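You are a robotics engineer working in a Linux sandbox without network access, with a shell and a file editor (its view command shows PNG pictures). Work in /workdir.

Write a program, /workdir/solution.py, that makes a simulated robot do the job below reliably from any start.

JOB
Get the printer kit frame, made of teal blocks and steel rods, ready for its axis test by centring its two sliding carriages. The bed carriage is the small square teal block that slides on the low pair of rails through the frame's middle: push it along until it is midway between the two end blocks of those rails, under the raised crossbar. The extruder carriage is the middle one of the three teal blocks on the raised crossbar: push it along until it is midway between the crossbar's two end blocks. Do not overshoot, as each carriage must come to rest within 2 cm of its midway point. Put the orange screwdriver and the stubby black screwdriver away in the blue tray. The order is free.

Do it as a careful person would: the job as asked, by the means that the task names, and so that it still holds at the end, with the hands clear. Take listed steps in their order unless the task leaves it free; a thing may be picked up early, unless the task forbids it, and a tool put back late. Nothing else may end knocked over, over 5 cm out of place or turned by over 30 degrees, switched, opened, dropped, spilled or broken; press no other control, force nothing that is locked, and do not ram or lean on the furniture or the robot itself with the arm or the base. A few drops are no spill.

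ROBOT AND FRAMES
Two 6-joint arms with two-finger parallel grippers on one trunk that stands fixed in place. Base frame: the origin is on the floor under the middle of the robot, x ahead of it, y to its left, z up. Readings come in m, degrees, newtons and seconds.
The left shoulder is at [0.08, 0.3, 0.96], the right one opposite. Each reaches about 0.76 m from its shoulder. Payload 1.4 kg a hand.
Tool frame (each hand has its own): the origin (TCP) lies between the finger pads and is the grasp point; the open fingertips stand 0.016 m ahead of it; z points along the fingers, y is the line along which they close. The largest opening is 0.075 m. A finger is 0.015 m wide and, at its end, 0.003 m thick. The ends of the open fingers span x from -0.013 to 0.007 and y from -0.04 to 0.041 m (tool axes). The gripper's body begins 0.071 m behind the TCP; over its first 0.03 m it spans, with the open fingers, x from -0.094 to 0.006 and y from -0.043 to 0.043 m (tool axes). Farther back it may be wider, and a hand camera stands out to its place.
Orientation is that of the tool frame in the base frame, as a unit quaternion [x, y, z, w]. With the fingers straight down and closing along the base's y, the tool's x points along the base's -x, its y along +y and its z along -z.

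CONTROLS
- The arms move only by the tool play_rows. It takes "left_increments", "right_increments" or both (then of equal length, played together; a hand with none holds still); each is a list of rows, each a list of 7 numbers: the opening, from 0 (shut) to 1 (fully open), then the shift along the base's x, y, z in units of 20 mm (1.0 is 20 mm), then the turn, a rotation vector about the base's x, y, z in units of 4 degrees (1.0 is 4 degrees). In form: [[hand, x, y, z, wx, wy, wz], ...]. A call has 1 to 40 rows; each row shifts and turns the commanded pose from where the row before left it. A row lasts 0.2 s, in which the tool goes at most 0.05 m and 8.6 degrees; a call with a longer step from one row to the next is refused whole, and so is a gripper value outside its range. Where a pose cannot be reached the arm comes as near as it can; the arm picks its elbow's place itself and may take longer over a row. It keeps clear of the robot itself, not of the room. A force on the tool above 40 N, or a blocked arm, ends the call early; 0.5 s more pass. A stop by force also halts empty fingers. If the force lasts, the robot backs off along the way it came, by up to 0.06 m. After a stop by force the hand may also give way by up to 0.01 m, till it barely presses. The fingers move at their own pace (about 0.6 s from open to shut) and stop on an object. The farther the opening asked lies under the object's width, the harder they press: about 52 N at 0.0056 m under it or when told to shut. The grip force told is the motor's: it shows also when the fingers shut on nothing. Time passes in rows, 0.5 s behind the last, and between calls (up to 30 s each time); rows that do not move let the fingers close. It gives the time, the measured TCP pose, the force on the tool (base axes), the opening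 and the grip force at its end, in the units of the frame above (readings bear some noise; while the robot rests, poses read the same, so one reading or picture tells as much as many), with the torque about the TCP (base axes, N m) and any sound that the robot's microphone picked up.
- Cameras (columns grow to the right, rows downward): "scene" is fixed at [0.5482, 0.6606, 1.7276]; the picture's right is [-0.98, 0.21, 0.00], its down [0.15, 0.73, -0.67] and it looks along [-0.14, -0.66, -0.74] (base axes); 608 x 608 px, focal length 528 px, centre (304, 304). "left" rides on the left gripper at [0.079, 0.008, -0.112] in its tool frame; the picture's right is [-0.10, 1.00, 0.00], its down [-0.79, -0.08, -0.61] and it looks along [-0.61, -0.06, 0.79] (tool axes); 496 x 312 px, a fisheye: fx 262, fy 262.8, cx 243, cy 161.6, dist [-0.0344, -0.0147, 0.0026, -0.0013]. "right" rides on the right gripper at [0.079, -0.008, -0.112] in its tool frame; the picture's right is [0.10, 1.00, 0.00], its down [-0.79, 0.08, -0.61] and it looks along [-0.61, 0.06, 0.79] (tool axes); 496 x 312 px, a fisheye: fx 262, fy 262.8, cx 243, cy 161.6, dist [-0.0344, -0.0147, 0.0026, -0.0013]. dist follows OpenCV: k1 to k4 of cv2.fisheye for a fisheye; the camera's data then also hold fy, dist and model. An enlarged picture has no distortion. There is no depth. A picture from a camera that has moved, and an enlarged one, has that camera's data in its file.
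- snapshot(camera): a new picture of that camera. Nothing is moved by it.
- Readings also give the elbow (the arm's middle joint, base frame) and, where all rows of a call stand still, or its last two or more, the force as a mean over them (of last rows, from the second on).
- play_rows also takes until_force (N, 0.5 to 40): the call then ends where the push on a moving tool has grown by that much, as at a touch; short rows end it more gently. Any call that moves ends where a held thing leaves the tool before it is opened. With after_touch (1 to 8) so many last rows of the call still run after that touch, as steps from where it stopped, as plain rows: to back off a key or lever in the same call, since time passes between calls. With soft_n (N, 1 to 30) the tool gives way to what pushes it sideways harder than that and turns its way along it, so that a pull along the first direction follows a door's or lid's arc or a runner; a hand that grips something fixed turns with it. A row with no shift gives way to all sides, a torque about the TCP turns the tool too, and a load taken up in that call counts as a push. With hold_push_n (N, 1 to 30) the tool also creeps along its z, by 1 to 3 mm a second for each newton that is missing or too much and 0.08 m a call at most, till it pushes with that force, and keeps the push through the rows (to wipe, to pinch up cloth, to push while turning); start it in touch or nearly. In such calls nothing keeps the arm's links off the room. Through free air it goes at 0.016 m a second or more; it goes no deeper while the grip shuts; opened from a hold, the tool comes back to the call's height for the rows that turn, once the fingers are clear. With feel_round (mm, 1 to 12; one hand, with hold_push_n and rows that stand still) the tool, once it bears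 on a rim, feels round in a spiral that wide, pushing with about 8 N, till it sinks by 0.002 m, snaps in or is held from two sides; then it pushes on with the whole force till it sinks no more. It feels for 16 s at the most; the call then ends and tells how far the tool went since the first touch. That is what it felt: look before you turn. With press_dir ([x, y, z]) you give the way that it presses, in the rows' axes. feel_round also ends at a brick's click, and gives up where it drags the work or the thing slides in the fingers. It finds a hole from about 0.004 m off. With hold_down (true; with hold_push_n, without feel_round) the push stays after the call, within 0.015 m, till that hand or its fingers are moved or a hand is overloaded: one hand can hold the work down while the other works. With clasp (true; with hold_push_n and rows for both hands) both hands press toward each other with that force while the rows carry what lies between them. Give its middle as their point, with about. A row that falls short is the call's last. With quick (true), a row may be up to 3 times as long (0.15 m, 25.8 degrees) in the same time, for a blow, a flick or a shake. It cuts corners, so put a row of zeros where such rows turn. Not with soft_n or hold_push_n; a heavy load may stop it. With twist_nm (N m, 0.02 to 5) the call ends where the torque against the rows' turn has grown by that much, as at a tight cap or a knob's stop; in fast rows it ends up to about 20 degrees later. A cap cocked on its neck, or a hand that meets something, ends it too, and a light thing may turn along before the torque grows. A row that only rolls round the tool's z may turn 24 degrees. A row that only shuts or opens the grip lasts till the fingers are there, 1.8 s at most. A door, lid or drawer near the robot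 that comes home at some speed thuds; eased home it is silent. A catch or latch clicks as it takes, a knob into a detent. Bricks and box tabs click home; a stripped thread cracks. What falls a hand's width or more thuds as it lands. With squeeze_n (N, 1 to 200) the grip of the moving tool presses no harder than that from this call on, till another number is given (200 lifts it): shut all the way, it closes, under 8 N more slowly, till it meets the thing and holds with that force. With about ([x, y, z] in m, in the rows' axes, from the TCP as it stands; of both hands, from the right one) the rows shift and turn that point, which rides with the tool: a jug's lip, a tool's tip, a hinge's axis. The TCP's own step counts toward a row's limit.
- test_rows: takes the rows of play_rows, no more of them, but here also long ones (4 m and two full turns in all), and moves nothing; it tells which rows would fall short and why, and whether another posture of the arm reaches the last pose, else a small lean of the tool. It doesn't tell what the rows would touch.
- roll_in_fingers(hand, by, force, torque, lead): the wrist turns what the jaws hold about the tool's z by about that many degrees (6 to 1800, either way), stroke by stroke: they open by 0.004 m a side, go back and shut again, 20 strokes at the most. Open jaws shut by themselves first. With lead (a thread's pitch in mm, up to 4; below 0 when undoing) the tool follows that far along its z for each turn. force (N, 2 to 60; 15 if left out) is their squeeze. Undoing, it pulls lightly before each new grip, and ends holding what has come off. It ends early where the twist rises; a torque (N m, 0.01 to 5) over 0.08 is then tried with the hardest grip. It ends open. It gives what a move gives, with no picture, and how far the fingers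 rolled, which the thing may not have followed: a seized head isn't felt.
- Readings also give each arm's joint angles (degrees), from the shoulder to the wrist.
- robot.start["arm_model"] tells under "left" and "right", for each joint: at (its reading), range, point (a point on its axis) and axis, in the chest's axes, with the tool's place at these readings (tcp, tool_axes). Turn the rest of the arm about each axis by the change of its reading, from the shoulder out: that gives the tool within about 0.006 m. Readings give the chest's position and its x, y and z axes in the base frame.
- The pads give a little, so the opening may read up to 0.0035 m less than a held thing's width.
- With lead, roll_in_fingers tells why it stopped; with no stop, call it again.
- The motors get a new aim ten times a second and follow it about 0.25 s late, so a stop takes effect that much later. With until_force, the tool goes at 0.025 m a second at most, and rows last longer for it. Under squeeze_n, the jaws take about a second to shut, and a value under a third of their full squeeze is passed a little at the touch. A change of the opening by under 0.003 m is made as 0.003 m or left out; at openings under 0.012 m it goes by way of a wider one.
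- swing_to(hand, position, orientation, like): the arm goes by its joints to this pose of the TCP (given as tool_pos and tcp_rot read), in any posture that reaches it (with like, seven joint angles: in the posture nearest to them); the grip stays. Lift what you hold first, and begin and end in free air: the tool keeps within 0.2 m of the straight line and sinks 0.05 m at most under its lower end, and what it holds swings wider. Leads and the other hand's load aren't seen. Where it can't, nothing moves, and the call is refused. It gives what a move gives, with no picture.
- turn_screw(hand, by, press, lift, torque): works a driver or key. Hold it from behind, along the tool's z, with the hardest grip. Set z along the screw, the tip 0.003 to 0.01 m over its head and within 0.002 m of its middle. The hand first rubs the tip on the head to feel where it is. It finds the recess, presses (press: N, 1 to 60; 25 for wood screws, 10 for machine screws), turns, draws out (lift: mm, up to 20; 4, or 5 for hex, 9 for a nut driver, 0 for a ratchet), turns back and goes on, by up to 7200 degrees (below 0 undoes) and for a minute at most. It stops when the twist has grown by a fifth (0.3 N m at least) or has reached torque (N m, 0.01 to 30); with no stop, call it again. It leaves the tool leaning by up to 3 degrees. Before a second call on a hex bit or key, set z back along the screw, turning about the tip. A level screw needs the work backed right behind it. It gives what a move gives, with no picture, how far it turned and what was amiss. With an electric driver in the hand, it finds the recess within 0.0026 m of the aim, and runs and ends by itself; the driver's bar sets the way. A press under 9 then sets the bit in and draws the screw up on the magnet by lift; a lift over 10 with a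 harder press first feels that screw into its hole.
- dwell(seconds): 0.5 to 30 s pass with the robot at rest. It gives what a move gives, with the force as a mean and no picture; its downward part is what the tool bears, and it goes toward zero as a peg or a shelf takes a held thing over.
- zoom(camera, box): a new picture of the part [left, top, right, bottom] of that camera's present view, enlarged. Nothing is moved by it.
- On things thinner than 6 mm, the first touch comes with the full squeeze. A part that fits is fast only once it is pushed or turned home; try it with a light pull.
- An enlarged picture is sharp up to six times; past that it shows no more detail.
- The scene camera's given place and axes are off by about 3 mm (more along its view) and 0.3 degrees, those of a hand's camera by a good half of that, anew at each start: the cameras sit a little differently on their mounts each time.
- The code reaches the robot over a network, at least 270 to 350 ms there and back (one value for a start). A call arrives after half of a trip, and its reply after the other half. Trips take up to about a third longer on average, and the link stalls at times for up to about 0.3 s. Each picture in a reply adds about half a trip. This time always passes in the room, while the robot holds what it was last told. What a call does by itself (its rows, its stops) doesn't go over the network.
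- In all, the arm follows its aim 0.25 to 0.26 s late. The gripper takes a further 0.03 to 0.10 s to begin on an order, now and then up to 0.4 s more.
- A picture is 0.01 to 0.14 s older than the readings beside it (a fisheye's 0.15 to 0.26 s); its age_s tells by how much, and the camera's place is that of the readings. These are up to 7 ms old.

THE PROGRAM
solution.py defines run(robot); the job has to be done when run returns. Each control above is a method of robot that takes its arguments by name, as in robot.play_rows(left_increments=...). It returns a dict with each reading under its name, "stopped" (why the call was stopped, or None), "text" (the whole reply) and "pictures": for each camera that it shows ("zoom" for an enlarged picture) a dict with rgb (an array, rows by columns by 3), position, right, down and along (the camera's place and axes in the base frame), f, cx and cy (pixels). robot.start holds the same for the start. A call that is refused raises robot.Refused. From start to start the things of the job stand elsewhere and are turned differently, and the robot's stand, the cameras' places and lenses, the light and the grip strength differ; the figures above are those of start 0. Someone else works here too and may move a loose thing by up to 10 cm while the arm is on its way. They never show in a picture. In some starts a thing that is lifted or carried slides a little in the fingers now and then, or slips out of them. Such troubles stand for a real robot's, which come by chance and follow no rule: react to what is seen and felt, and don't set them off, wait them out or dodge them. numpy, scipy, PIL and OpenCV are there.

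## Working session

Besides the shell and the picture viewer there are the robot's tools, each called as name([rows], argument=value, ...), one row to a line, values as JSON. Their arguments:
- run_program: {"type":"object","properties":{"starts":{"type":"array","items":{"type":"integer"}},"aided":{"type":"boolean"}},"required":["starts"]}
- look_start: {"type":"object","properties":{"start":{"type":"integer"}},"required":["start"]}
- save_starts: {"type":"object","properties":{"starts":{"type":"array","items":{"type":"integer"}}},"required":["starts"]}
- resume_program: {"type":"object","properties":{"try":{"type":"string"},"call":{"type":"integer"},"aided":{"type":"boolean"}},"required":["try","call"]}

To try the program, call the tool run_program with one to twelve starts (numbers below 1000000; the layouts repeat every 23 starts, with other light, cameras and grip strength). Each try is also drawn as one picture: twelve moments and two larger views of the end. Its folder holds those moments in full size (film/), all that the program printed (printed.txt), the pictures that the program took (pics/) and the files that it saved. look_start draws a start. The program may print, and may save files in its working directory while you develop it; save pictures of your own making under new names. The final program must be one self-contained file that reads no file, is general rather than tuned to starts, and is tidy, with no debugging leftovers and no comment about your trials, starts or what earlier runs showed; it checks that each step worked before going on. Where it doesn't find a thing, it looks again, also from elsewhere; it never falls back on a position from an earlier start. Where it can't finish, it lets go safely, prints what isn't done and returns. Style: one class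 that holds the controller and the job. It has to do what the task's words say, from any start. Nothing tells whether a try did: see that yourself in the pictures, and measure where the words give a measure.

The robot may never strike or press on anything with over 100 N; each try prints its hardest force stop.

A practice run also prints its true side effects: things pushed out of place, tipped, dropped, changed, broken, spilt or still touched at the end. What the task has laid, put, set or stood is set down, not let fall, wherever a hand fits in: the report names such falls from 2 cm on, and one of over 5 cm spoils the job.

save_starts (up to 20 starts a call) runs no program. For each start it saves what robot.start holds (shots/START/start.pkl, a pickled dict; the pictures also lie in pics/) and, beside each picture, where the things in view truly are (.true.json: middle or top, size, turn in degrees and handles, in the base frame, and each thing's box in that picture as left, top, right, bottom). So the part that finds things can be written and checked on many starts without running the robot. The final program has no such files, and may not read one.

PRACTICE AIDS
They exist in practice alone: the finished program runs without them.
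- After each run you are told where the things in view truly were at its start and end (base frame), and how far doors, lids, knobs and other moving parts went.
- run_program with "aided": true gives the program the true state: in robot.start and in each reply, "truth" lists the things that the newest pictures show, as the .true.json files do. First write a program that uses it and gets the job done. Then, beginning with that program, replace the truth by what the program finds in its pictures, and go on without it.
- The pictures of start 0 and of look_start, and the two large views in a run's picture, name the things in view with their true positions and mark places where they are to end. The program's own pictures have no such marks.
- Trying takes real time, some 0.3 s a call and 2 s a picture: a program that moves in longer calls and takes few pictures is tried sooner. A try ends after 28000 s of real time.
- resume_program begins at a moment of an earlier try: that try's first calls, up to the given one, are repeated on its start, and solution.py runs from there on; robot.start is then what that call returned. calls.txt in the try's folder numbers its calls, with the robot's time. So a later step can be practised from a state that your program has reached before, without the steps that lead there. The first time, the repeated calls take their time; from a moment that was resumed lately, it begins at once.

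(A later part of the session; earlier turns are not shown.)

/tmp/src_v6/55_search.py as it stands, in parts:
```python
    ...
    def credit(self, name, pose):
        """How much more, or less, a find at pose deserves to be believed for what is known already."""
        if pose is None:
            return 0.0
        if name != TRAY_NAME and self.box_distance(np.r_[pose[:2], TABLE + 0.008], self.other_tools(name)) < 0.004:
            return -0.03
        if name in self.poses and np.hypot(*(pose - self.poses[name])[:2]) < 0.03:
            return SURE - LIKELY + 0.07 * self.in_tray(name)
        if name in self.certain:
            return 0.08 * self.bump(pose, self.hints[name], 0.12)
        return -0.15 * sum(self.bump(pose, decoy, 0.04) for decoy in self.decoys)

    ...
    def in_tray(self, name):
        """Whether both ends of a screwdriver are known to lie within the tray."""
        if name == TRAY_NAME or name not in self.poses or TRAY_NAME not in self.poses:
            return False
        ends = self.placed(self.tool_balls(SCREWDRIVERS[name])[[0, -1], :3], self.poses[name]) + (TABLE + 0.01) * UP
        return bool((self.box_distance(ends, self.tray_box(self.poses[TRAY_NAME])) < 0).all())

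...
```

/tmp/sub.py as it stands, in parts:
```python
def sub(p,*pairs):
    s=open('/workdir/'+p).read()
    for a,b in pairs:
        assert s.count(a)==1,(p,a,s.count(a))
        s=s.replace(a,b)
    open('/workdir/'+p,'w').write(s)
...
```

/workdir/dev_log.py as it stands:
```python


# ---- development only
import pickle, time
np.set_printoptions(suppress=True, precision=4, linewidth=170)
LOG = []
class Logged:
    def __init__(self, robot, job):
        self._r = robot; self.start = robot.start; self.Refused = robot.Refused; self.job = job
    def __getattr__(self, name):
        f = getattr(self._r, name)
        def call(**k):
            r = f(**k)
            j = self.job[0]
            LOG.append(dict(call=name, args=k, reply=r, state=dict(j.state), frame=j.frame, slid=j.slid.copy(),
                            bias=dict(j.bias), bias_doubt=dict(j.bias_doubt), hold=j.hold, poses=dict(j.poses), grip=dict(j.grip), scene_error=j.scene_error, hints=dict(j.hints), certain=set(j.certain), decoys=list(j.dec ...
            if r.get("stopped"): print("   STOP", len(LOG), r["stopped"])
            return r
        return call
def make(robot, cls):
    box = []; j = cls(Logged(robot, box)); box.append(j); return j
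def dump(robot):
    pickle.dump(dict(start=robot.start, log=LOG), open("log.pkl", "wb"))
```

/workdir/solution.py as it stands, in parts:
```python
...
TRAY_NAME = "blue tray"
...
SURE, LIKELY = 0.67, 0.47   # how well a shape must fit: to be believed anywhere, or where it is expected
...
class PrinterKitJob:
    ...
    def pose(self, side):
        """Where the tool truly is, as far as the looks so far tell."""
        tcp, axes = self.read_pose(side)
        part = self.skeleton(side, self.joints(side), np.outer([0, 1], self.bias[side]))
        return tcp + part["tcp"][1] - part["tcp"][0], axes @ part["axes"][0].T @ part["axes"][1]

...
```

run_program(starts=[141,146,144,164,169,179])

```text
start 141: the program ran to its end; ended at 302 s after 148 calls; force stops 0; side effects: none; picture: runs/021_start141/film.png
truly, at the start (base frame, m): black stubby screwdriver middle [0.544, -0.218, 0.753], turned -45.0 degrees; finished parts tray middle [0.234, 0.186, 0.754], turned -119.0 degrees; orange screwdriver middle [0.438, -0.113, 0.748], turned -45.0 degrees; bed carriage middle [0.667, 0.047, 0.824], slid to -0.075 (shut -0.125, open 0.12); extruder carriage middle [0.775, 0.076, 1.031], slid to 0.1 (shut -0.085, open 0.115); teal hex driver middle [0.356, 0.295, 0.747], turned -122.0 degrees; orange pulley bag middle [0.377, 0.333, 0.751], turned -44.0 degrees; spare nut bag middle [0.335, 0.261, 0.749], turned -45.0 degrees; long screw bag middle [0.48, 0.337, 0.75], turned -45.0 degrees; steel nut bag middle [0.466, 0.18, 0.752], turned -45.0 degrees; inner tension plunger middle [0.532, 0.156, 0.821], slid to 0.0 (shut 0.0, open 0.002); print spatula middle [0.34, 0.463, 0.776], turned -155.0 degrees; long black screw middle [0.553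, 0.363, 0.743], turned -46.0 degrees; motor screw bag middle [0.54, 0.423, 0.75], turned -45.0 degrees; filament offcut middle [0.569, 0.279, 0.741], turned -45.0 degrees; short black screw middle [0.377, 0.111, 0.744], turned 123.0 degrees
truly, at the end (base frame, m): black stubby screwdriver middle [0.27, 0.221, 0.757], turned -15.0 degrees; finished parts tray middle [0.237, 0.192, 0.754], turned -118.0 degrees; orange screwdriver middle [0.231, 0.195, 0.752], turned 106.0 degrees; bed carriage middle [0.723, -0.004, 0.824], slid to 0.0005 (shut -0.125, open 0.12); extruder carriage middle [0.713, 0.015, 1.03], slid to 0.013 (shut -0.085, open 0.115); plate cleaner spray middle [0.223, 0.739, 0.852], turned 55.0 degrees; guide book cover middle [0.346, 0.555, 0.767], turned to -0.0 degrees (shut 0.0, open 175.0); assembly guide book middle [0.346, 0.555, 0.755], turned -52.0 degrees; white tool tray middle [0.359, 0.579, 0.767], turned -52.0 degrees; print spatula middle [0.34, 0.463, 0.776], turned -155.0 degrees; teal screwdriver middle [0.406, 0.534, 0.781], turned -168.0 degrees
truly, parts that move: bed carriage slides from -125 (shut) to 120 (open) mm: -75 at the start, -75 to 0.5 on the way, 0.5 at the end; extruder carriage slides from -85 (shut) to 115 (open) mm: 100 at the start, 13 to 100 on the way, 13 at the end; inner tension plunger slides from 0 (shut) to 2 (open) mm: 0 at the start, 0 to 0 on the way, 0 at the end; guide book cover turns from 0 (shut) to 175 (open) degrees: -0 at the start, -0 to -0 on the way, -0 at the end; tape lock slides from 0 (shut) to 7 (open) mm: 0 at the start, 0 to 0 on the way, 0 at the end; pliers handle turns from 0 (shut) to 24 (open) degrees: -0 at the start, -0 to -0 on the way, -0 at the end; outer tension plunger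 slides from 0 (shut) to 2 (open) mm: 0 at the start, 0 to 0 on the way, 0 at the end; inner tension screw turns from 0 (shut) to 1080 (open) degrees: 0 at the start, 0 to 0 on the way, 0 at the end
Both carriages are centred and both screwdrivers lie in the blue tray.

start 146: the program ran to its end; ended at 326 s after 147 calls; force stops 0; side effects: none; picture: runs/021_start146/film.png
truly, at the start (base frame, m): black stubby screwdriver middle [0.544, -0.218, 0.753], turned -45.0 degrees; finished parts tray middle [0.216, 0.161, 0.754], turned -135.0 degrees; orange screwdriver middle [0.438, -0.113, 0.748], turned -45.0 degrees; bed carriage middle [0.667, 0.047, 0.824], slid to -0.075 (shut -0.125, open 0.12); extruder carriage middle [0.775, 0.076, 1.031], slid to 0.1 (shut -0.085, open 0.115); teal hex driver middle [0.356, 0.295, 0.747], turned -122.0 degrees; orange pulley bag middle [0.377, 0.333, 0.751], turned -44.0 degrees; spare nut bag middle [0.335, 0.261, 0.749], turned -45.0 degrees; long screw bag middle [0.48, 0.337, 0.75], turned -45.0 degrees; steel nut bag middle [0.466, 0.18, 0.752], turned -45.0 degrees; outer tension screw middle [0.539, 0.175, 0.821], turned to 0.0 degrees (shut 0.0, open 1080.0); inner tension screw middle [0.527, 0.161, 0.821], turned to 0.0 degrees (shut 0.0, open 1080.0); outer tension plunger middle [0.544, 0.17, 0.821], slid to 0.0 (shut 0.0, open 0.002); inner tension plunger middle [0.532, 0.156, 0.821], slid to 0.0 (shut 0.0, open 0.002); print spatula middle [0.34, 0.463, 0.776], turned -155.0 degrees; long black screw middle [0.553, 0.363, 0.743], turned -46.0 degrees
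truly, at the end (base frame, m): black stubby screwdriver middle [0.233, 0.161, 0.765], turned 83.0 degrees; finished parts tray middle [0.215, 0.159, 0.754], turned -135.0 degrees; orange screwdriver middle [0.217, 0.171, 0.752], turned 9.0 degrees; bed carriage middle [0.723, -0.003, 0.824], slid to -0.0002 (shut -0.125, open 0.12); extruder carriage middle [0.712, 0.013, 1.03], slid to 0.0115 (shut -0.085, open 0.115); guide book cover middle [0.346, 0.555, 0.767], turned to -0.0 degrees (shut 0.0, open 175.0); white tool tray middle [0.359, 0.579, 0.767], turned -52.0 degrees; print spatula middle [0.34, 0.463, 0.776], turned -155.0 degrees; teal screwdriver middle [0.406, 0.534, 0.781], turned -168.0 degrees; orange pulley bag middle [0.377, 0.333, 0.751], turned -44.0 degrees
truly, parts that move: bed carriage slides from -125 (shut) to 120 (open) mm: -75 at the start, -75 to -0.2 on the way, -0.2 at the end; extruder carriage slides from -85 (shut) to 115 (open) mm: 100 at the start, 11.5 to 100 on the way, 11.5 at the end; outer tension screw turns from 0 (shut) to 1080 (open) degrees: 0 at the start, 0 to 0 on the way, 0 at the end; inner tension screw turns from 0 (shut) to 1080 (open) degrees: 0 at the start, 0 to 0 on the way, 0 at the end; outer tension plunger slides from 0 (shut) to 2 (open) mm: 0 at the start, 0 to 0 on the way, 0 at the end; inner tension plunger slides from 0 (shut) to 2 (open) mm: 0 at the start, 0 to 0 on the way, 0 at the end; guide book cover turns from 0 (shut) to 175 (open) degrees: -0 at the start, -0 to -0 on the way, -0 at the end; tape lock slides from 0 (shut) to 7 (open) mm: 0 at the start, 0 to 0 on the way, 0 at the end
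Both carriages are centred and both screwdrivers lie in the blue tray.

start 144: the program ran to its end; ended at 300 s after 142 calls; force stops 0; side effects: none; picture: runs/021_start144/film.png
truly, at the start (base frame, m): black stubby screwdriver middle [0.544, -0.006, 0.753], turned -45.0 degrees; finished parts tray middle [0.252, 0.395, 0.754], turned 150.0 degrees; orange screwdriver middle [0.438, 0.1, 0.748], turned -45.0 degrees; bed carriage middle [0.667, 0.259, 0.824], slid to -0.075 (shut -0.125, open 0.12); extruder carriage middle [0.775, 0.288, 1.031], slid to 0.1 (shut -0.085, open 0.115); short black screw middle [0.377, 0.323, 0.744], turned 123.0 degrees; steel nut bag middle [0.466, 0.392, 0.752], turned -45.0 degrees; pliers handle middle [0.556, 0.269, 0.745], turned to -0.0 degrees (shut 0.0, open 24.0); teal hex driver middle [0.356, 0.507, 0.747], turned -122.0 degrees; blue pliers middle [0.581, 0.298, 0.745], turned -45.0 degrees; spare nut bag middle [0.335, 0.473, 0.749], turned -45.0 degrees; gantry motor lead middle [0.576, 0.112, 0.867]; bed motor lead middle [0.615, 0.409, 0.75]; orange pulley bag middle [0.377, 0.545, 0.751], turned -44.0 degrees; filament offcut middle [0.569, 0.491, 0.741], turned -45.0 degrees; long screw bag middle [0.48, 0.549, 0.75], turned -45.0 degrees
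truly, at the end (base frame, m): black stubby screwdriver middle [0.282, 0.384, 0.757], turned 36.0 degrees; finished parts tray middle [0.251, 0.394, 0.754], turned 150.0 degrees; orange screwdriver middle [0.249, 0.401, 0.752], turned 12.0 degrees; bed carriage middle [0.724, 0.208, 0.824], slid to 0.0012 (shut -0.125, open 0.12); extruder carriage middle [0.713, 0.227, 1.03], slid to 0.0131 (shut -0.085, open 0.115); spare nut bag middle [0.335, 0.473, 0.749], turned -45.0 degrees; orange pulley bag middle [0.377, 0.545, 0.751], turned -44.0 degrees; print spatula middle [0.34, 0.675, 0.776], turned -155.0 degrees; teal hex driver middle [0.356, 0.507, 0.747], turned -122.0 degrees; guide book cover middle [0.346, 0.767, 0.767], turned to -0.0 degrees (shut 0.0, open 175.0); white tool tray middle [0.359, 0.791, 0.767], turned -52.0 degrees; short black screw middle [0.377, 0.323, 0.744], turned 123.0 degrees; long screw bag middle [0.48, 0.549, 0.75], turned -45.0 degrees; teal screwdriver middle [0.406, 0.746, 0.781], turned -168.0 degrees
truly, parts that move: bed carriage slides from -125 (shut) to 120 (open) mm: -75 at the start, -75 to 1.2 on the way, 1.2 at the end; extruder carriage slides from -85 (shut) to 115 (open) mm: 100 at the start, 13.1 to 100 on the way, 13.1 at the end; pliers handle turns from 0 (shut) to 24 (open) degrees: -0 at the start, -0 to -0 on the way, -0 at the end; guide book cover turns from 0 (shut) to 175 (open) degrees: -0 at the start, -0 to -0 on the way, -0 at the end; tape lock slides from 0 (shut) to 7 (open) mm: 0 at the start, 0 to 0 on the way, 0 at the end; inner tension plunger slides from 0 (shut) to 2 (open) mm: 0 at the start, 0 to 0 on the way, 0 at the end; outer tension plunger slides from 0 (shut) to 2 (open) mm: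 0 at the start, 0 to 0 on the way, 0 at the end; inner tension screw turns from 0 (shut) to 1080 (open) degrees: 0 at the start, 0 to 0 on the way, 0 at the end
Both carriages are centred and both screwdrivers lie in the blue tray.

start 164: the program ran to its end; ended at 314 s after 145 calls; force stops 0; side effects: none; picture: runs/021_start164/film.png
truly, at the start (base frame, m): black stubby screwdriver middle [0.544, -0.218, 0.753], turned -45.0 degrees; finished parts tray middle [0.234, 0.186, 0.754], turned -119.0 degrees; orange screwdriver middle [0.438, -0.113, 0.748], turned -45.0 degrees; bed carriage middle [0.667, 0.047, 0.824], slid to -0.075 (shut -0.125, open 0.12); extruder carriage middle [0.775, 0.076, 1.031], slid to 0.1 (shut -0.085, open 0.115); teal hex driver middle [0.356, 0.295, 0.747], turned -122.0 degrees; orange pulley bag middle [0.377, 0.333, 0.751], turned -44.0 degrees; spare nut bag middle [0.335, 0.261, 0.749], turned -45.0 degrees; long screw bag middle [0.48, 0.337, 0.75], turned -45.0 degrees; steel nut bag middle [0.466, 0.18, 0.752], turned -45.0 degrees; outer tension screw middle [0.539, 0.175, 0.821], turned to 0.0 degrees (shut 0.0, open 1080.0); inner tension screw middle [0.527, 0.161, 0.821], turned to 0.0 degrees (shut 0.0, open 1080.0); print spatula middle [0.34, 0.463, 0.776], turned -155.0 degrees; outer tension plunger middle [0.544, 0.17, 0.821], slid to 0.0 (shut 0.0, open 0.002); inner tension plunger middle [0.532, 0.156, 0.821], slid to 0.0 (shut 0.0, open 0.002); long black screw middle [0.553, 0.363, 0.743], turned -46.0 degrees
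truly, at the end (base frame, m): black stubby screwdriver middle [0.247, 0.161, 0.757], turned 39.0 degrees; finished parts tray middle [0.233, 0.181, 0.754], turned -118.0 degrees; orange screwdriver middle [0.237, 0.185, 0.752], turned 19.0 degrees; bed carriage middle [0.724, -0.004, 0.824], slid to 0.0015 (shut -0.125, open 0.12); extruder carriage middle [0.711, 0.013, 1.03], slid to 0.0103 (shut -0.085, open 0.115); guide book cover middle [0.346, 0.555, 0.767], turned to -0.0 degrees (shut 0.0, open 175.0); white tool tray middle [0.359, 0.579, 0.767], turned -52.0 degrees; print spatula middle [0.34, 0.463, 0.776], turned -155.0 degrees; teal screwdriver middle [0.406, 0.534, 0.781], turned -168.0 degrees; orange pulley bag middle [0.377, 0.333, 0.751], turned -44.0 degrees
truly, parts that move: bed carriage slides from -125 (shut) to 120 (open) mm: -75 at the start, -75 to 1.5 on the way, 1.5 at the end; extruder carriage slides from -85 (shut) to 115 (open) mm: 100 at the start, 10.3 to 100 on the way, 10.3 at the end; outer tension screw turns from 0 (shut) to 1080 (open) degrees: 0 at the start, 0 to 0 on the way, 0 at the end; inner tension screw turns from 0 (shut) to 1080 (open) degrees: 0 at the start, 0 to 0 on the way, 0 at the end; outer tension plunger slides from 0 (shut) to 2 (open) mm: 0 at the start, 0 to 0 on the way, 0 at the end; inner tension plunger slides from 0 (shut) to 2 (open) mm: 0 at the start, 0 to 0 on the way, 0 at the end; guide book cover turns from 0 (shut) to 175 (open) degrees: -0 at the start, -0 to -0 on the way, -0 at the end; tape lock slides from 0 (shut) to 7 (open) mm: 0 at the start, 0 to 0 on the way, 0 at the end
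Both carriages are centred and both screwdrivers lie in the blue tray.

start 169: the program ran to its end; ended at 305 s after 149 calls; force stops 0; side effects: none; picture: runs/021_start169/film.png
truly, at the start (base frame, m): black stubby screwdriver middle [0.544, -0.218, 0.753], turned -45.0 degrees; finished parts tray middle [0.216, 0.161, 0.754], turned -135.0 degrees; orange screwdriver middle [0.438, -0.113, 0.748], turned -45.0 degrees; bed carriage middle [0.667, 0.047, 0.824], slid to -0.075 (shut -0.125, open 0.12); extruder carriage middle [0.775, 0.076, 1.031], slid to 0.1 (shut -0.085, open 0.115); teal hex driver middle [0.356, 0.295, 0.747], turned -122.0 degrees; orange pulley bag middle [0.377, 0.333, 0.751], turned -44.0 degrees; spare nut bag middle [0.335, 0.261, 0.749], turned -45.0 degrees; long screw bag middle [0.48, 0.337, 0.75], turned -45.0 degrees; steel nut bag middle [0.466, 0.18, 0.752], turned -45.0 degrees; inner tension screw middle [0.527, 0.161, 0.821], turned to 0.0 degrees (shut 0.0, open 1080.0); print spatula middle [0.34, 0.463, 0.776], turned -155.0 degrees; inner tension plunger middle [0.532, 0.156, 0.821], slid to 0.0 (shut 0.0, open 0.002); long black screw middle [0.553, 0.363, 0.743], turned -46.0 degrees; motor screw bag middle [0.54, 0.423, 0.75], turned -45.0 degrees; filament offcut middle [0.569, 0.279, 0.741], turned -45.0 degrees
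truly, at the end (base frame, m): black stubby screwdriver middle [0.225, 0.139, 0.757], turned 10.0 degrees; finished parts tray middle [0.214, 0.155, 0.754], turned -135.0 degrees; orange screwdriver middle [0.22, 0.173, 0.752], turned 6.0 degrees; bed carriage middle [0.725, -0.005, 0.824], slid to 0.0023 (shut -0.125, open 0.12); extruder carriage middle [0.711, 0.012, 1.03], slid to 0.01 (shut -0.085, open 0.115); guide book cover middle [0.346, 0.555, 0.767], turned to -0.0 degrees (shut 0.0, open 175.0); white tool tray middle [0.359, 0.579, 0.767], turned -52.0 degrees; print spatula middle [0.34, 0.463, 0.776], turned -155.0 degrees
truly, parts that move: bed carriage slides from -125 (shut) to 120 (open) mm: -75 at the start, -75 to 2.4 on the way, 2.3 at the end; extruder carriage slides from -85 (shut) to 115 (open) mm: 100 at the start, 10 to 100 on the way, 10 at the end; inner tension screw turns from 0 (shut) to 1080 (open) degrees: 0 at the start, 0 to 0 on the way, 0 at the end; inner tension plunger slides from 0 (shut) to 2 (open) mm: 0 at the start, 0 to 0 on the way, 0 at the end; guide book cover turns from 0 (shut) to 175 (open) degrees: -0 at the start, -0 to -0 on the way, -0 at the end; tape lock slides from 0 (shut) to 7 (open) mm: 0 at the start, 0 to 0 on the way, 0 at the end; pliers handle turns from 0 (shut) to 24 (open) degrees: -0 at the start, -0 to -0 on the way, -0 at the end; outer tension plunger slides from 0 (shut) to 2 (open) mm: 0 at the start, 0 to 0 on the way, 0 at the end
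Both carriages are centred and both screwdrivers lie in the blue tray.

start 179: the program ran to its end; ended at 319 s after 145 calls; force stops 0; side effects: none; picture: runs/021_start179/film.png
truly, at the start (base frame, m): black stubby screwdriver middle [0.544, -0.218, 0.753], turned -45.0 degrees; finished parts tray middle [0.262, 0.076, 0.754], turned -19.0 degrees; orange screwdriver middle [0.438, -0.113, 0.748], turned -45.0 degrees; bed carriage middle [0.667, 0.047, 0.824], slid to -0.075 (shut -0.125, open 0.12); extruder carriage middle [0.775, 0.076, 1.031], slid to 0.1 (shut -0.085, open 0.115); teal hex driver middle [0.356, 0.295, 0.747], turned -122.0 degrees; orange pulley bag middle [0.377, 0.333, 0.751], turned -44.0 degrees; spare nut bag middle [0.335, 0.261, 0.749], turned -45.0 degrees; long screw bag middle [0.48, 0.337, 0.75], turned -45.0 degrees; steel nut bag middle [0.466, 0.18, 0.752], turned -45.0 degrees; inner tension screw middle [0.527, 0.161, 0.821], turned to 0.0 degrees (shut 0.0, open 1080.0); outer tension plunger middle [0.544, 0.17, 0.821], slid to 0.0 (shut 0.0, open 0.002); inner tension plunger middle [0.532, 0.156, 0.821], slid to 0.0 (shut 0.0, open 0.002); print spatula middle [0.34, 0.463, 0.776], turned -155.0 degrees; long black screw middle [0.553, 0.363, 0.743], turned -46.0 degrees; motor screw bag middle [0.54, 0.423, 0.75], turned -45.0 degrees
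truly, at the end (base frame, m): black stubby screwdriver middle [0.285, 0.069, 0.757], turned 35.0 degrees; finished parts tray middle [0.263, 0.075, 0.754], turned -19.0 degrees; orange screwdriver middle [0.246, 0.087, 0.752], turned 35.0 degrees; bed carriage middle [0.723, -0.004, 0.824], slid to 0.0006 (shut -0.125, open 0.12); extruder carriage middle [0.711, 0.012, 1.03], slid to 0.0094 (shut -0.085, open 0.115); plate cleaner spray trigger middle [0.205, 0.714, 0.92], turned to -0.0 degrees (shut 0.0, open 20.0); plate cleaner spray middle [0.223, 0.739, 0.852], turned 55.0 degrees; long screw tray middle [0.117, 0.767, 0.75], turned -41.0 degrees; sponge middle [-0.035, 0.764, 0.756]; guide book cover middle [0.346, 0.555, 0.767], turned to -0.0 degrees (shut 0.0, open 175.0); white tool tray middle [0.359, 0.579, 0.767], turned -52.0 degrees; print spatula middle [0.34, 0.463, 0.776], turned -155.0 degrees; felt glue dauber middle [0.074, 0.838, 0.774], turned -45.0 degrees; teal screwdriver middle [0.406, 0.534, 0.781], turned -168.0 degrees; bed glue tin middle [0.004, 0.88, 0.747], turned -45.0 degrees; orange pulley bag middle [0.377, 0.333, 0.751], turned -44.0 degrees
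truly, parts that move: bed carriage slides from -125 (shut) to 120 (open) mm: -75 at the start, -75 to 0.6 on the way, 0.6 at the end; extruder carriage slides from -85 (shut) to 115 (open) mm: 100 at the start, 9.4 to 100 on the way, 9.4 at the end; inner tension screw turns from 0 (shut) to 1080 (open) degrees: 0 at the start, 0 to 0 on the way, 0 at the end; outer tension plunger slides from 0 (shut) to 2 (open) mm: 0 at the start, 0 to 0 on the way, 0 at the end; inner tension plunger slides from 0 (shut) to 2 (open) mm: 0 at the start, 0 to 0 on the way, 0 at the end; guide book cover turns from 0 (shut) to 175 (open) degrees: -0 at the start, -0 to -0 on the way, -0 at the end; tape lock slides from 0 (shut) to 7 (open) mm: 0 at the start, 0 to 0 on the way, 0 at the end; pliers handle turns from 0 (shut) to 24 (open) degrees: -0 at the start, -0 to -0 on the way, -0 at the end
Both carriages are centred and both screwdrivers lie in the blue tray.
```

```bash
cd /workdir && grep -n "" runs/021_start146/trace.txt | sed -n '86,260p' | grep -vE "glide|sight|travel" | cut -d: -f2- | cut -c1-150
```

```text
 77 grip r 0.0 16 50.1
 79 CARRY [194, 158, 765]
 80   sweep r 38 zmax 818 open 16 t 196
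 80   carried cpu 2.1
 81 tray r [216, 163] [216, 166, 225] 0.6 [0, 0, 1]
 81 tray r [216, 163] [216, 166, 225] 0.6 [0, 0, 1]
 84 tray r [216, 166] [215, 167, 225] 0.57 [0, 0, 0]
 84 tray r [216, 166] [268, 186, 92] 0.16 [0, 0, 0]
 84 LAY [194, 167, 3] [193, 163, 765] [-0.17  0.3  -0.94] tray [215, 167, 225]
 89   touch r [0, 0, -6] z 763 F [-2, -4, 5] 2.5 
 90 grip r 0.34 26 0.1
 93 tray r [215, 167] [216, 166, 225] 0.52 [0, 0, 0]
 93 tray r [215, 167] [216, 166, 225] 0.52 [0, 0, 0]
 93 tool r orange [195, 166] 0.02 [206, 186, 265] 0.37
 93 tool r orange [194, 167] 0.14 [205, 185, 265] 0.42
 93 PUT_AWAY stubby black screwdriver t 214
 93 SEARCH blue tray t 214
 97 tray s [216, 166] [216, 161, 45] 0.86 [0, 0, 1]
 97 SEARCH stubby black screwdriver t 227
 99 tool s dark [350, 60] 0.14 [373, 121, 130] 0.43
100 tool s dark [410, -160] 0.14 [527, -181, 67] 0.31
101 tool s dark [490, 120] 0.14 [373, 122, 130] 0.43
103 tool r dark [550, -220] 0.14 [533, -203, 313] 0.84
103 GRASP stubby black screwdriver right [ 0.31  0.29 -0.9 ] -1.0 [20, -2, 8] 9 0.52 [0. 0. 1.] stopover None cpu 1.2
104 grip r 0.52 39 0.1
106 tool r dark [533, -203] 0.02 [534, -203, 314] 0.91
108 tool r dark [534, -203] 0.02 [534, -203, 314] 0.91
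111 tool r dark [534, -203] 0.02 [534, -203, 315] 0.87
114   touch r [0, 0, -6] z 759 F [-3, 0, 6] 3.0 
115 grip r 0.3 27 29.7
116   touch r [1, 0, 0] z 759 F [-2, 0, 6] 1.9 
117 grip r 0.0 27 48.3
119 CARRY [239, 168, 772]
120   sweep r 51 zmax 878 open 26 t 285
120   carried cpu 2.8
121 tray r [216, 161] [214, 170, 355] 0.17 [0, 0, 0]
121 tray r [216, 161] [220, 173, 140] 0.6 [0, 0, 0]
124 tray r [220, 173] [216, 196, 1] 0.18 [0, 0, 0]
124 tray r [220, 173] [213, 169, 355] 0.22 [0, 0, 0]
124 SEARCH blue tray t 289
126 tray s [220, 173] [217, 162, 45] 0.82 [0, 0, 0]
126 LAY [233, 142, 80] [238, 159, 772] [-0.2   0.56 -0.8 ] tray [217, 162, 45]
131   touch r [2, 4, -2] z 776 F [-2, -3, 5] 2.5 
132 grip r 0.49 36 0.0
135 tray r [217, 162] [220, 168, 226] 0.83 [0, 0, -2]
135 tool r dark [236, 148] 0.02 [236, 162, 82] 0.47
135 tool r dark [233, 142] 0.14 [236, 163, 80] 0.47
138 gauge s 0 True [1, 1] -> [0, 1] 133/149 d0.0[1, -1, 0] sd[2, 2, 2] slid[0, 1]+-[1.4, 1.5]
139 gauge s 1 True [0, 1] -> [0, 1] 136/158 d0.1[1, 0, 0] sd[2, 2, 2] slid[1, 1]+-[1.4, 1.4]
139 PUT_AWAY orange screwdriver t 318
139 SEARCH blue tray t 318
141 tray s [220, 168] [216, 161, 45] 0.89 [0, 0, 1]
141 SEARCH orange screwdriver t 318
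143 tool s orange [205, 181] 0.02 [186, 170, 9] 0.83
143 PUT_AWAY stubby black screwdriver t 318
143 SEARCH blue tray t 318
145 tray s [216, 161] [216, 161, 45] 0.88 [0, 0, 1]
145 SEARCH stubby black screwdriver t 318
147 tool s dark [231, 156] 0.02 [229, 144, 88] 0.6
147 tool s dark [270, 140] 0.14 [228, 144, 87] 0.61
147 END 318.0 {'blue tray': [216, 161, 45], 'orange screwdriver': [186, 170, 9], 'stubby black screwdriver': [228, 144, 87]} [0, 1]
```

View /workdir/runs/021_start146/film.png

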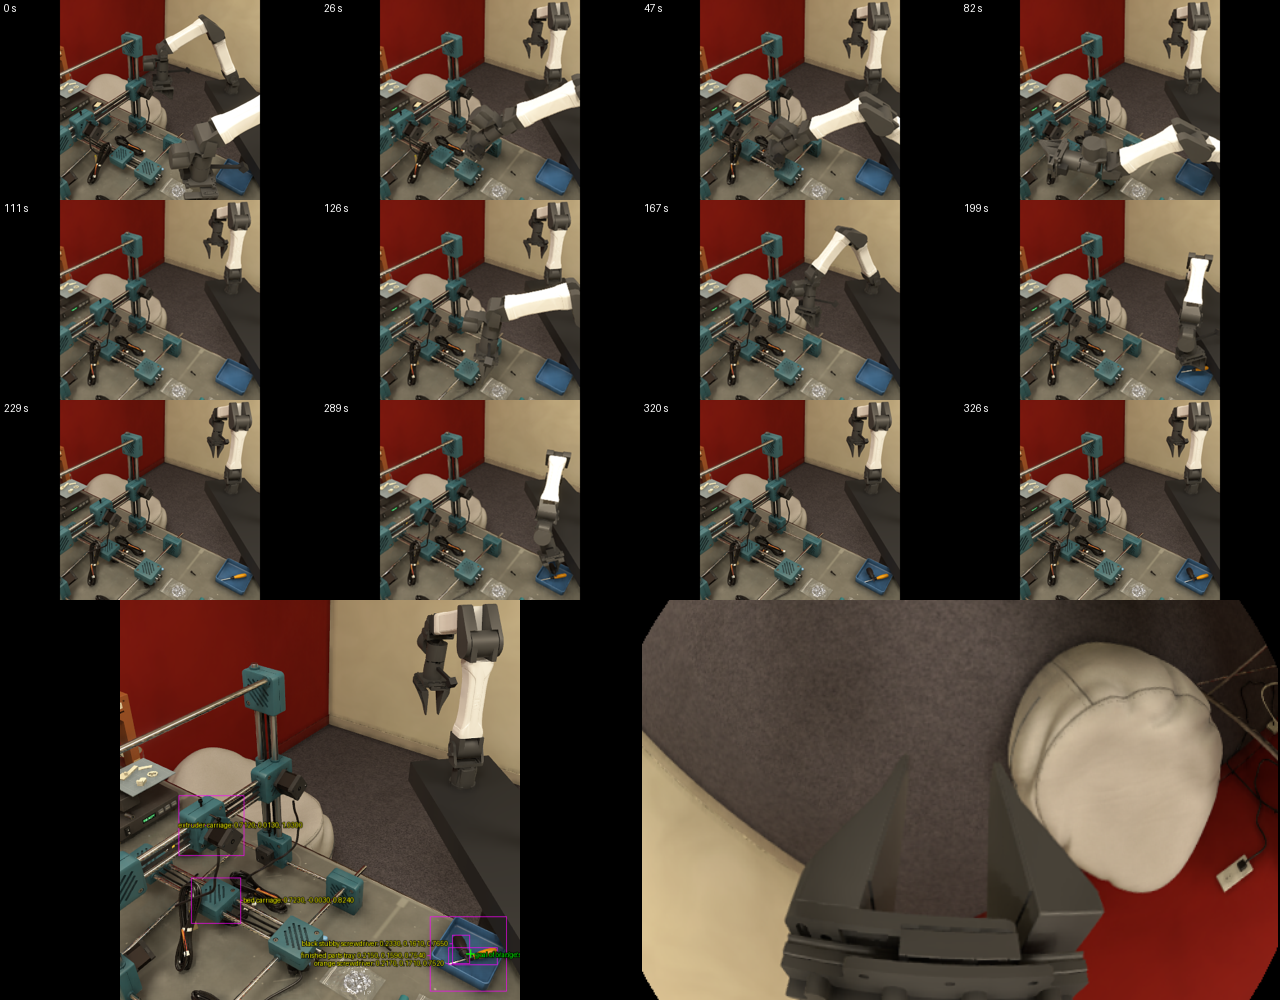

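```bash
cd /workdir && python3 - <<'E'
import sys; sys.path.insert(0,'/tmp')
from sub import *
sub('src/55_search.py',
('''            return SURE - LIKELY + 0.07 * self.in_tray(name)
''','''            turned = name != TRAY_NAME and abs(np.cos(pose[2] - self.poses[name][2])) < 0.8
            return SURE - LIKELY + (-0.08 if turned else 0.07 * self.in_tray(name))
'''))
E
./build.sh dev_log.py dev_trace.py; python3 -c "import ast;ast.parse(open('solution.py').read())"; python3 -c "print([(s,s%23) for s in (184,185,186,188,189,191,193,194,196,197,199,206)])"
```

```text
[(184, 0), (185, 1), (186, 2), (188, 4), (189, 5), (191, 7), (193, 9), (194, 10), (196, 12), (197, 13), (199, 15), (206, 22)]
```

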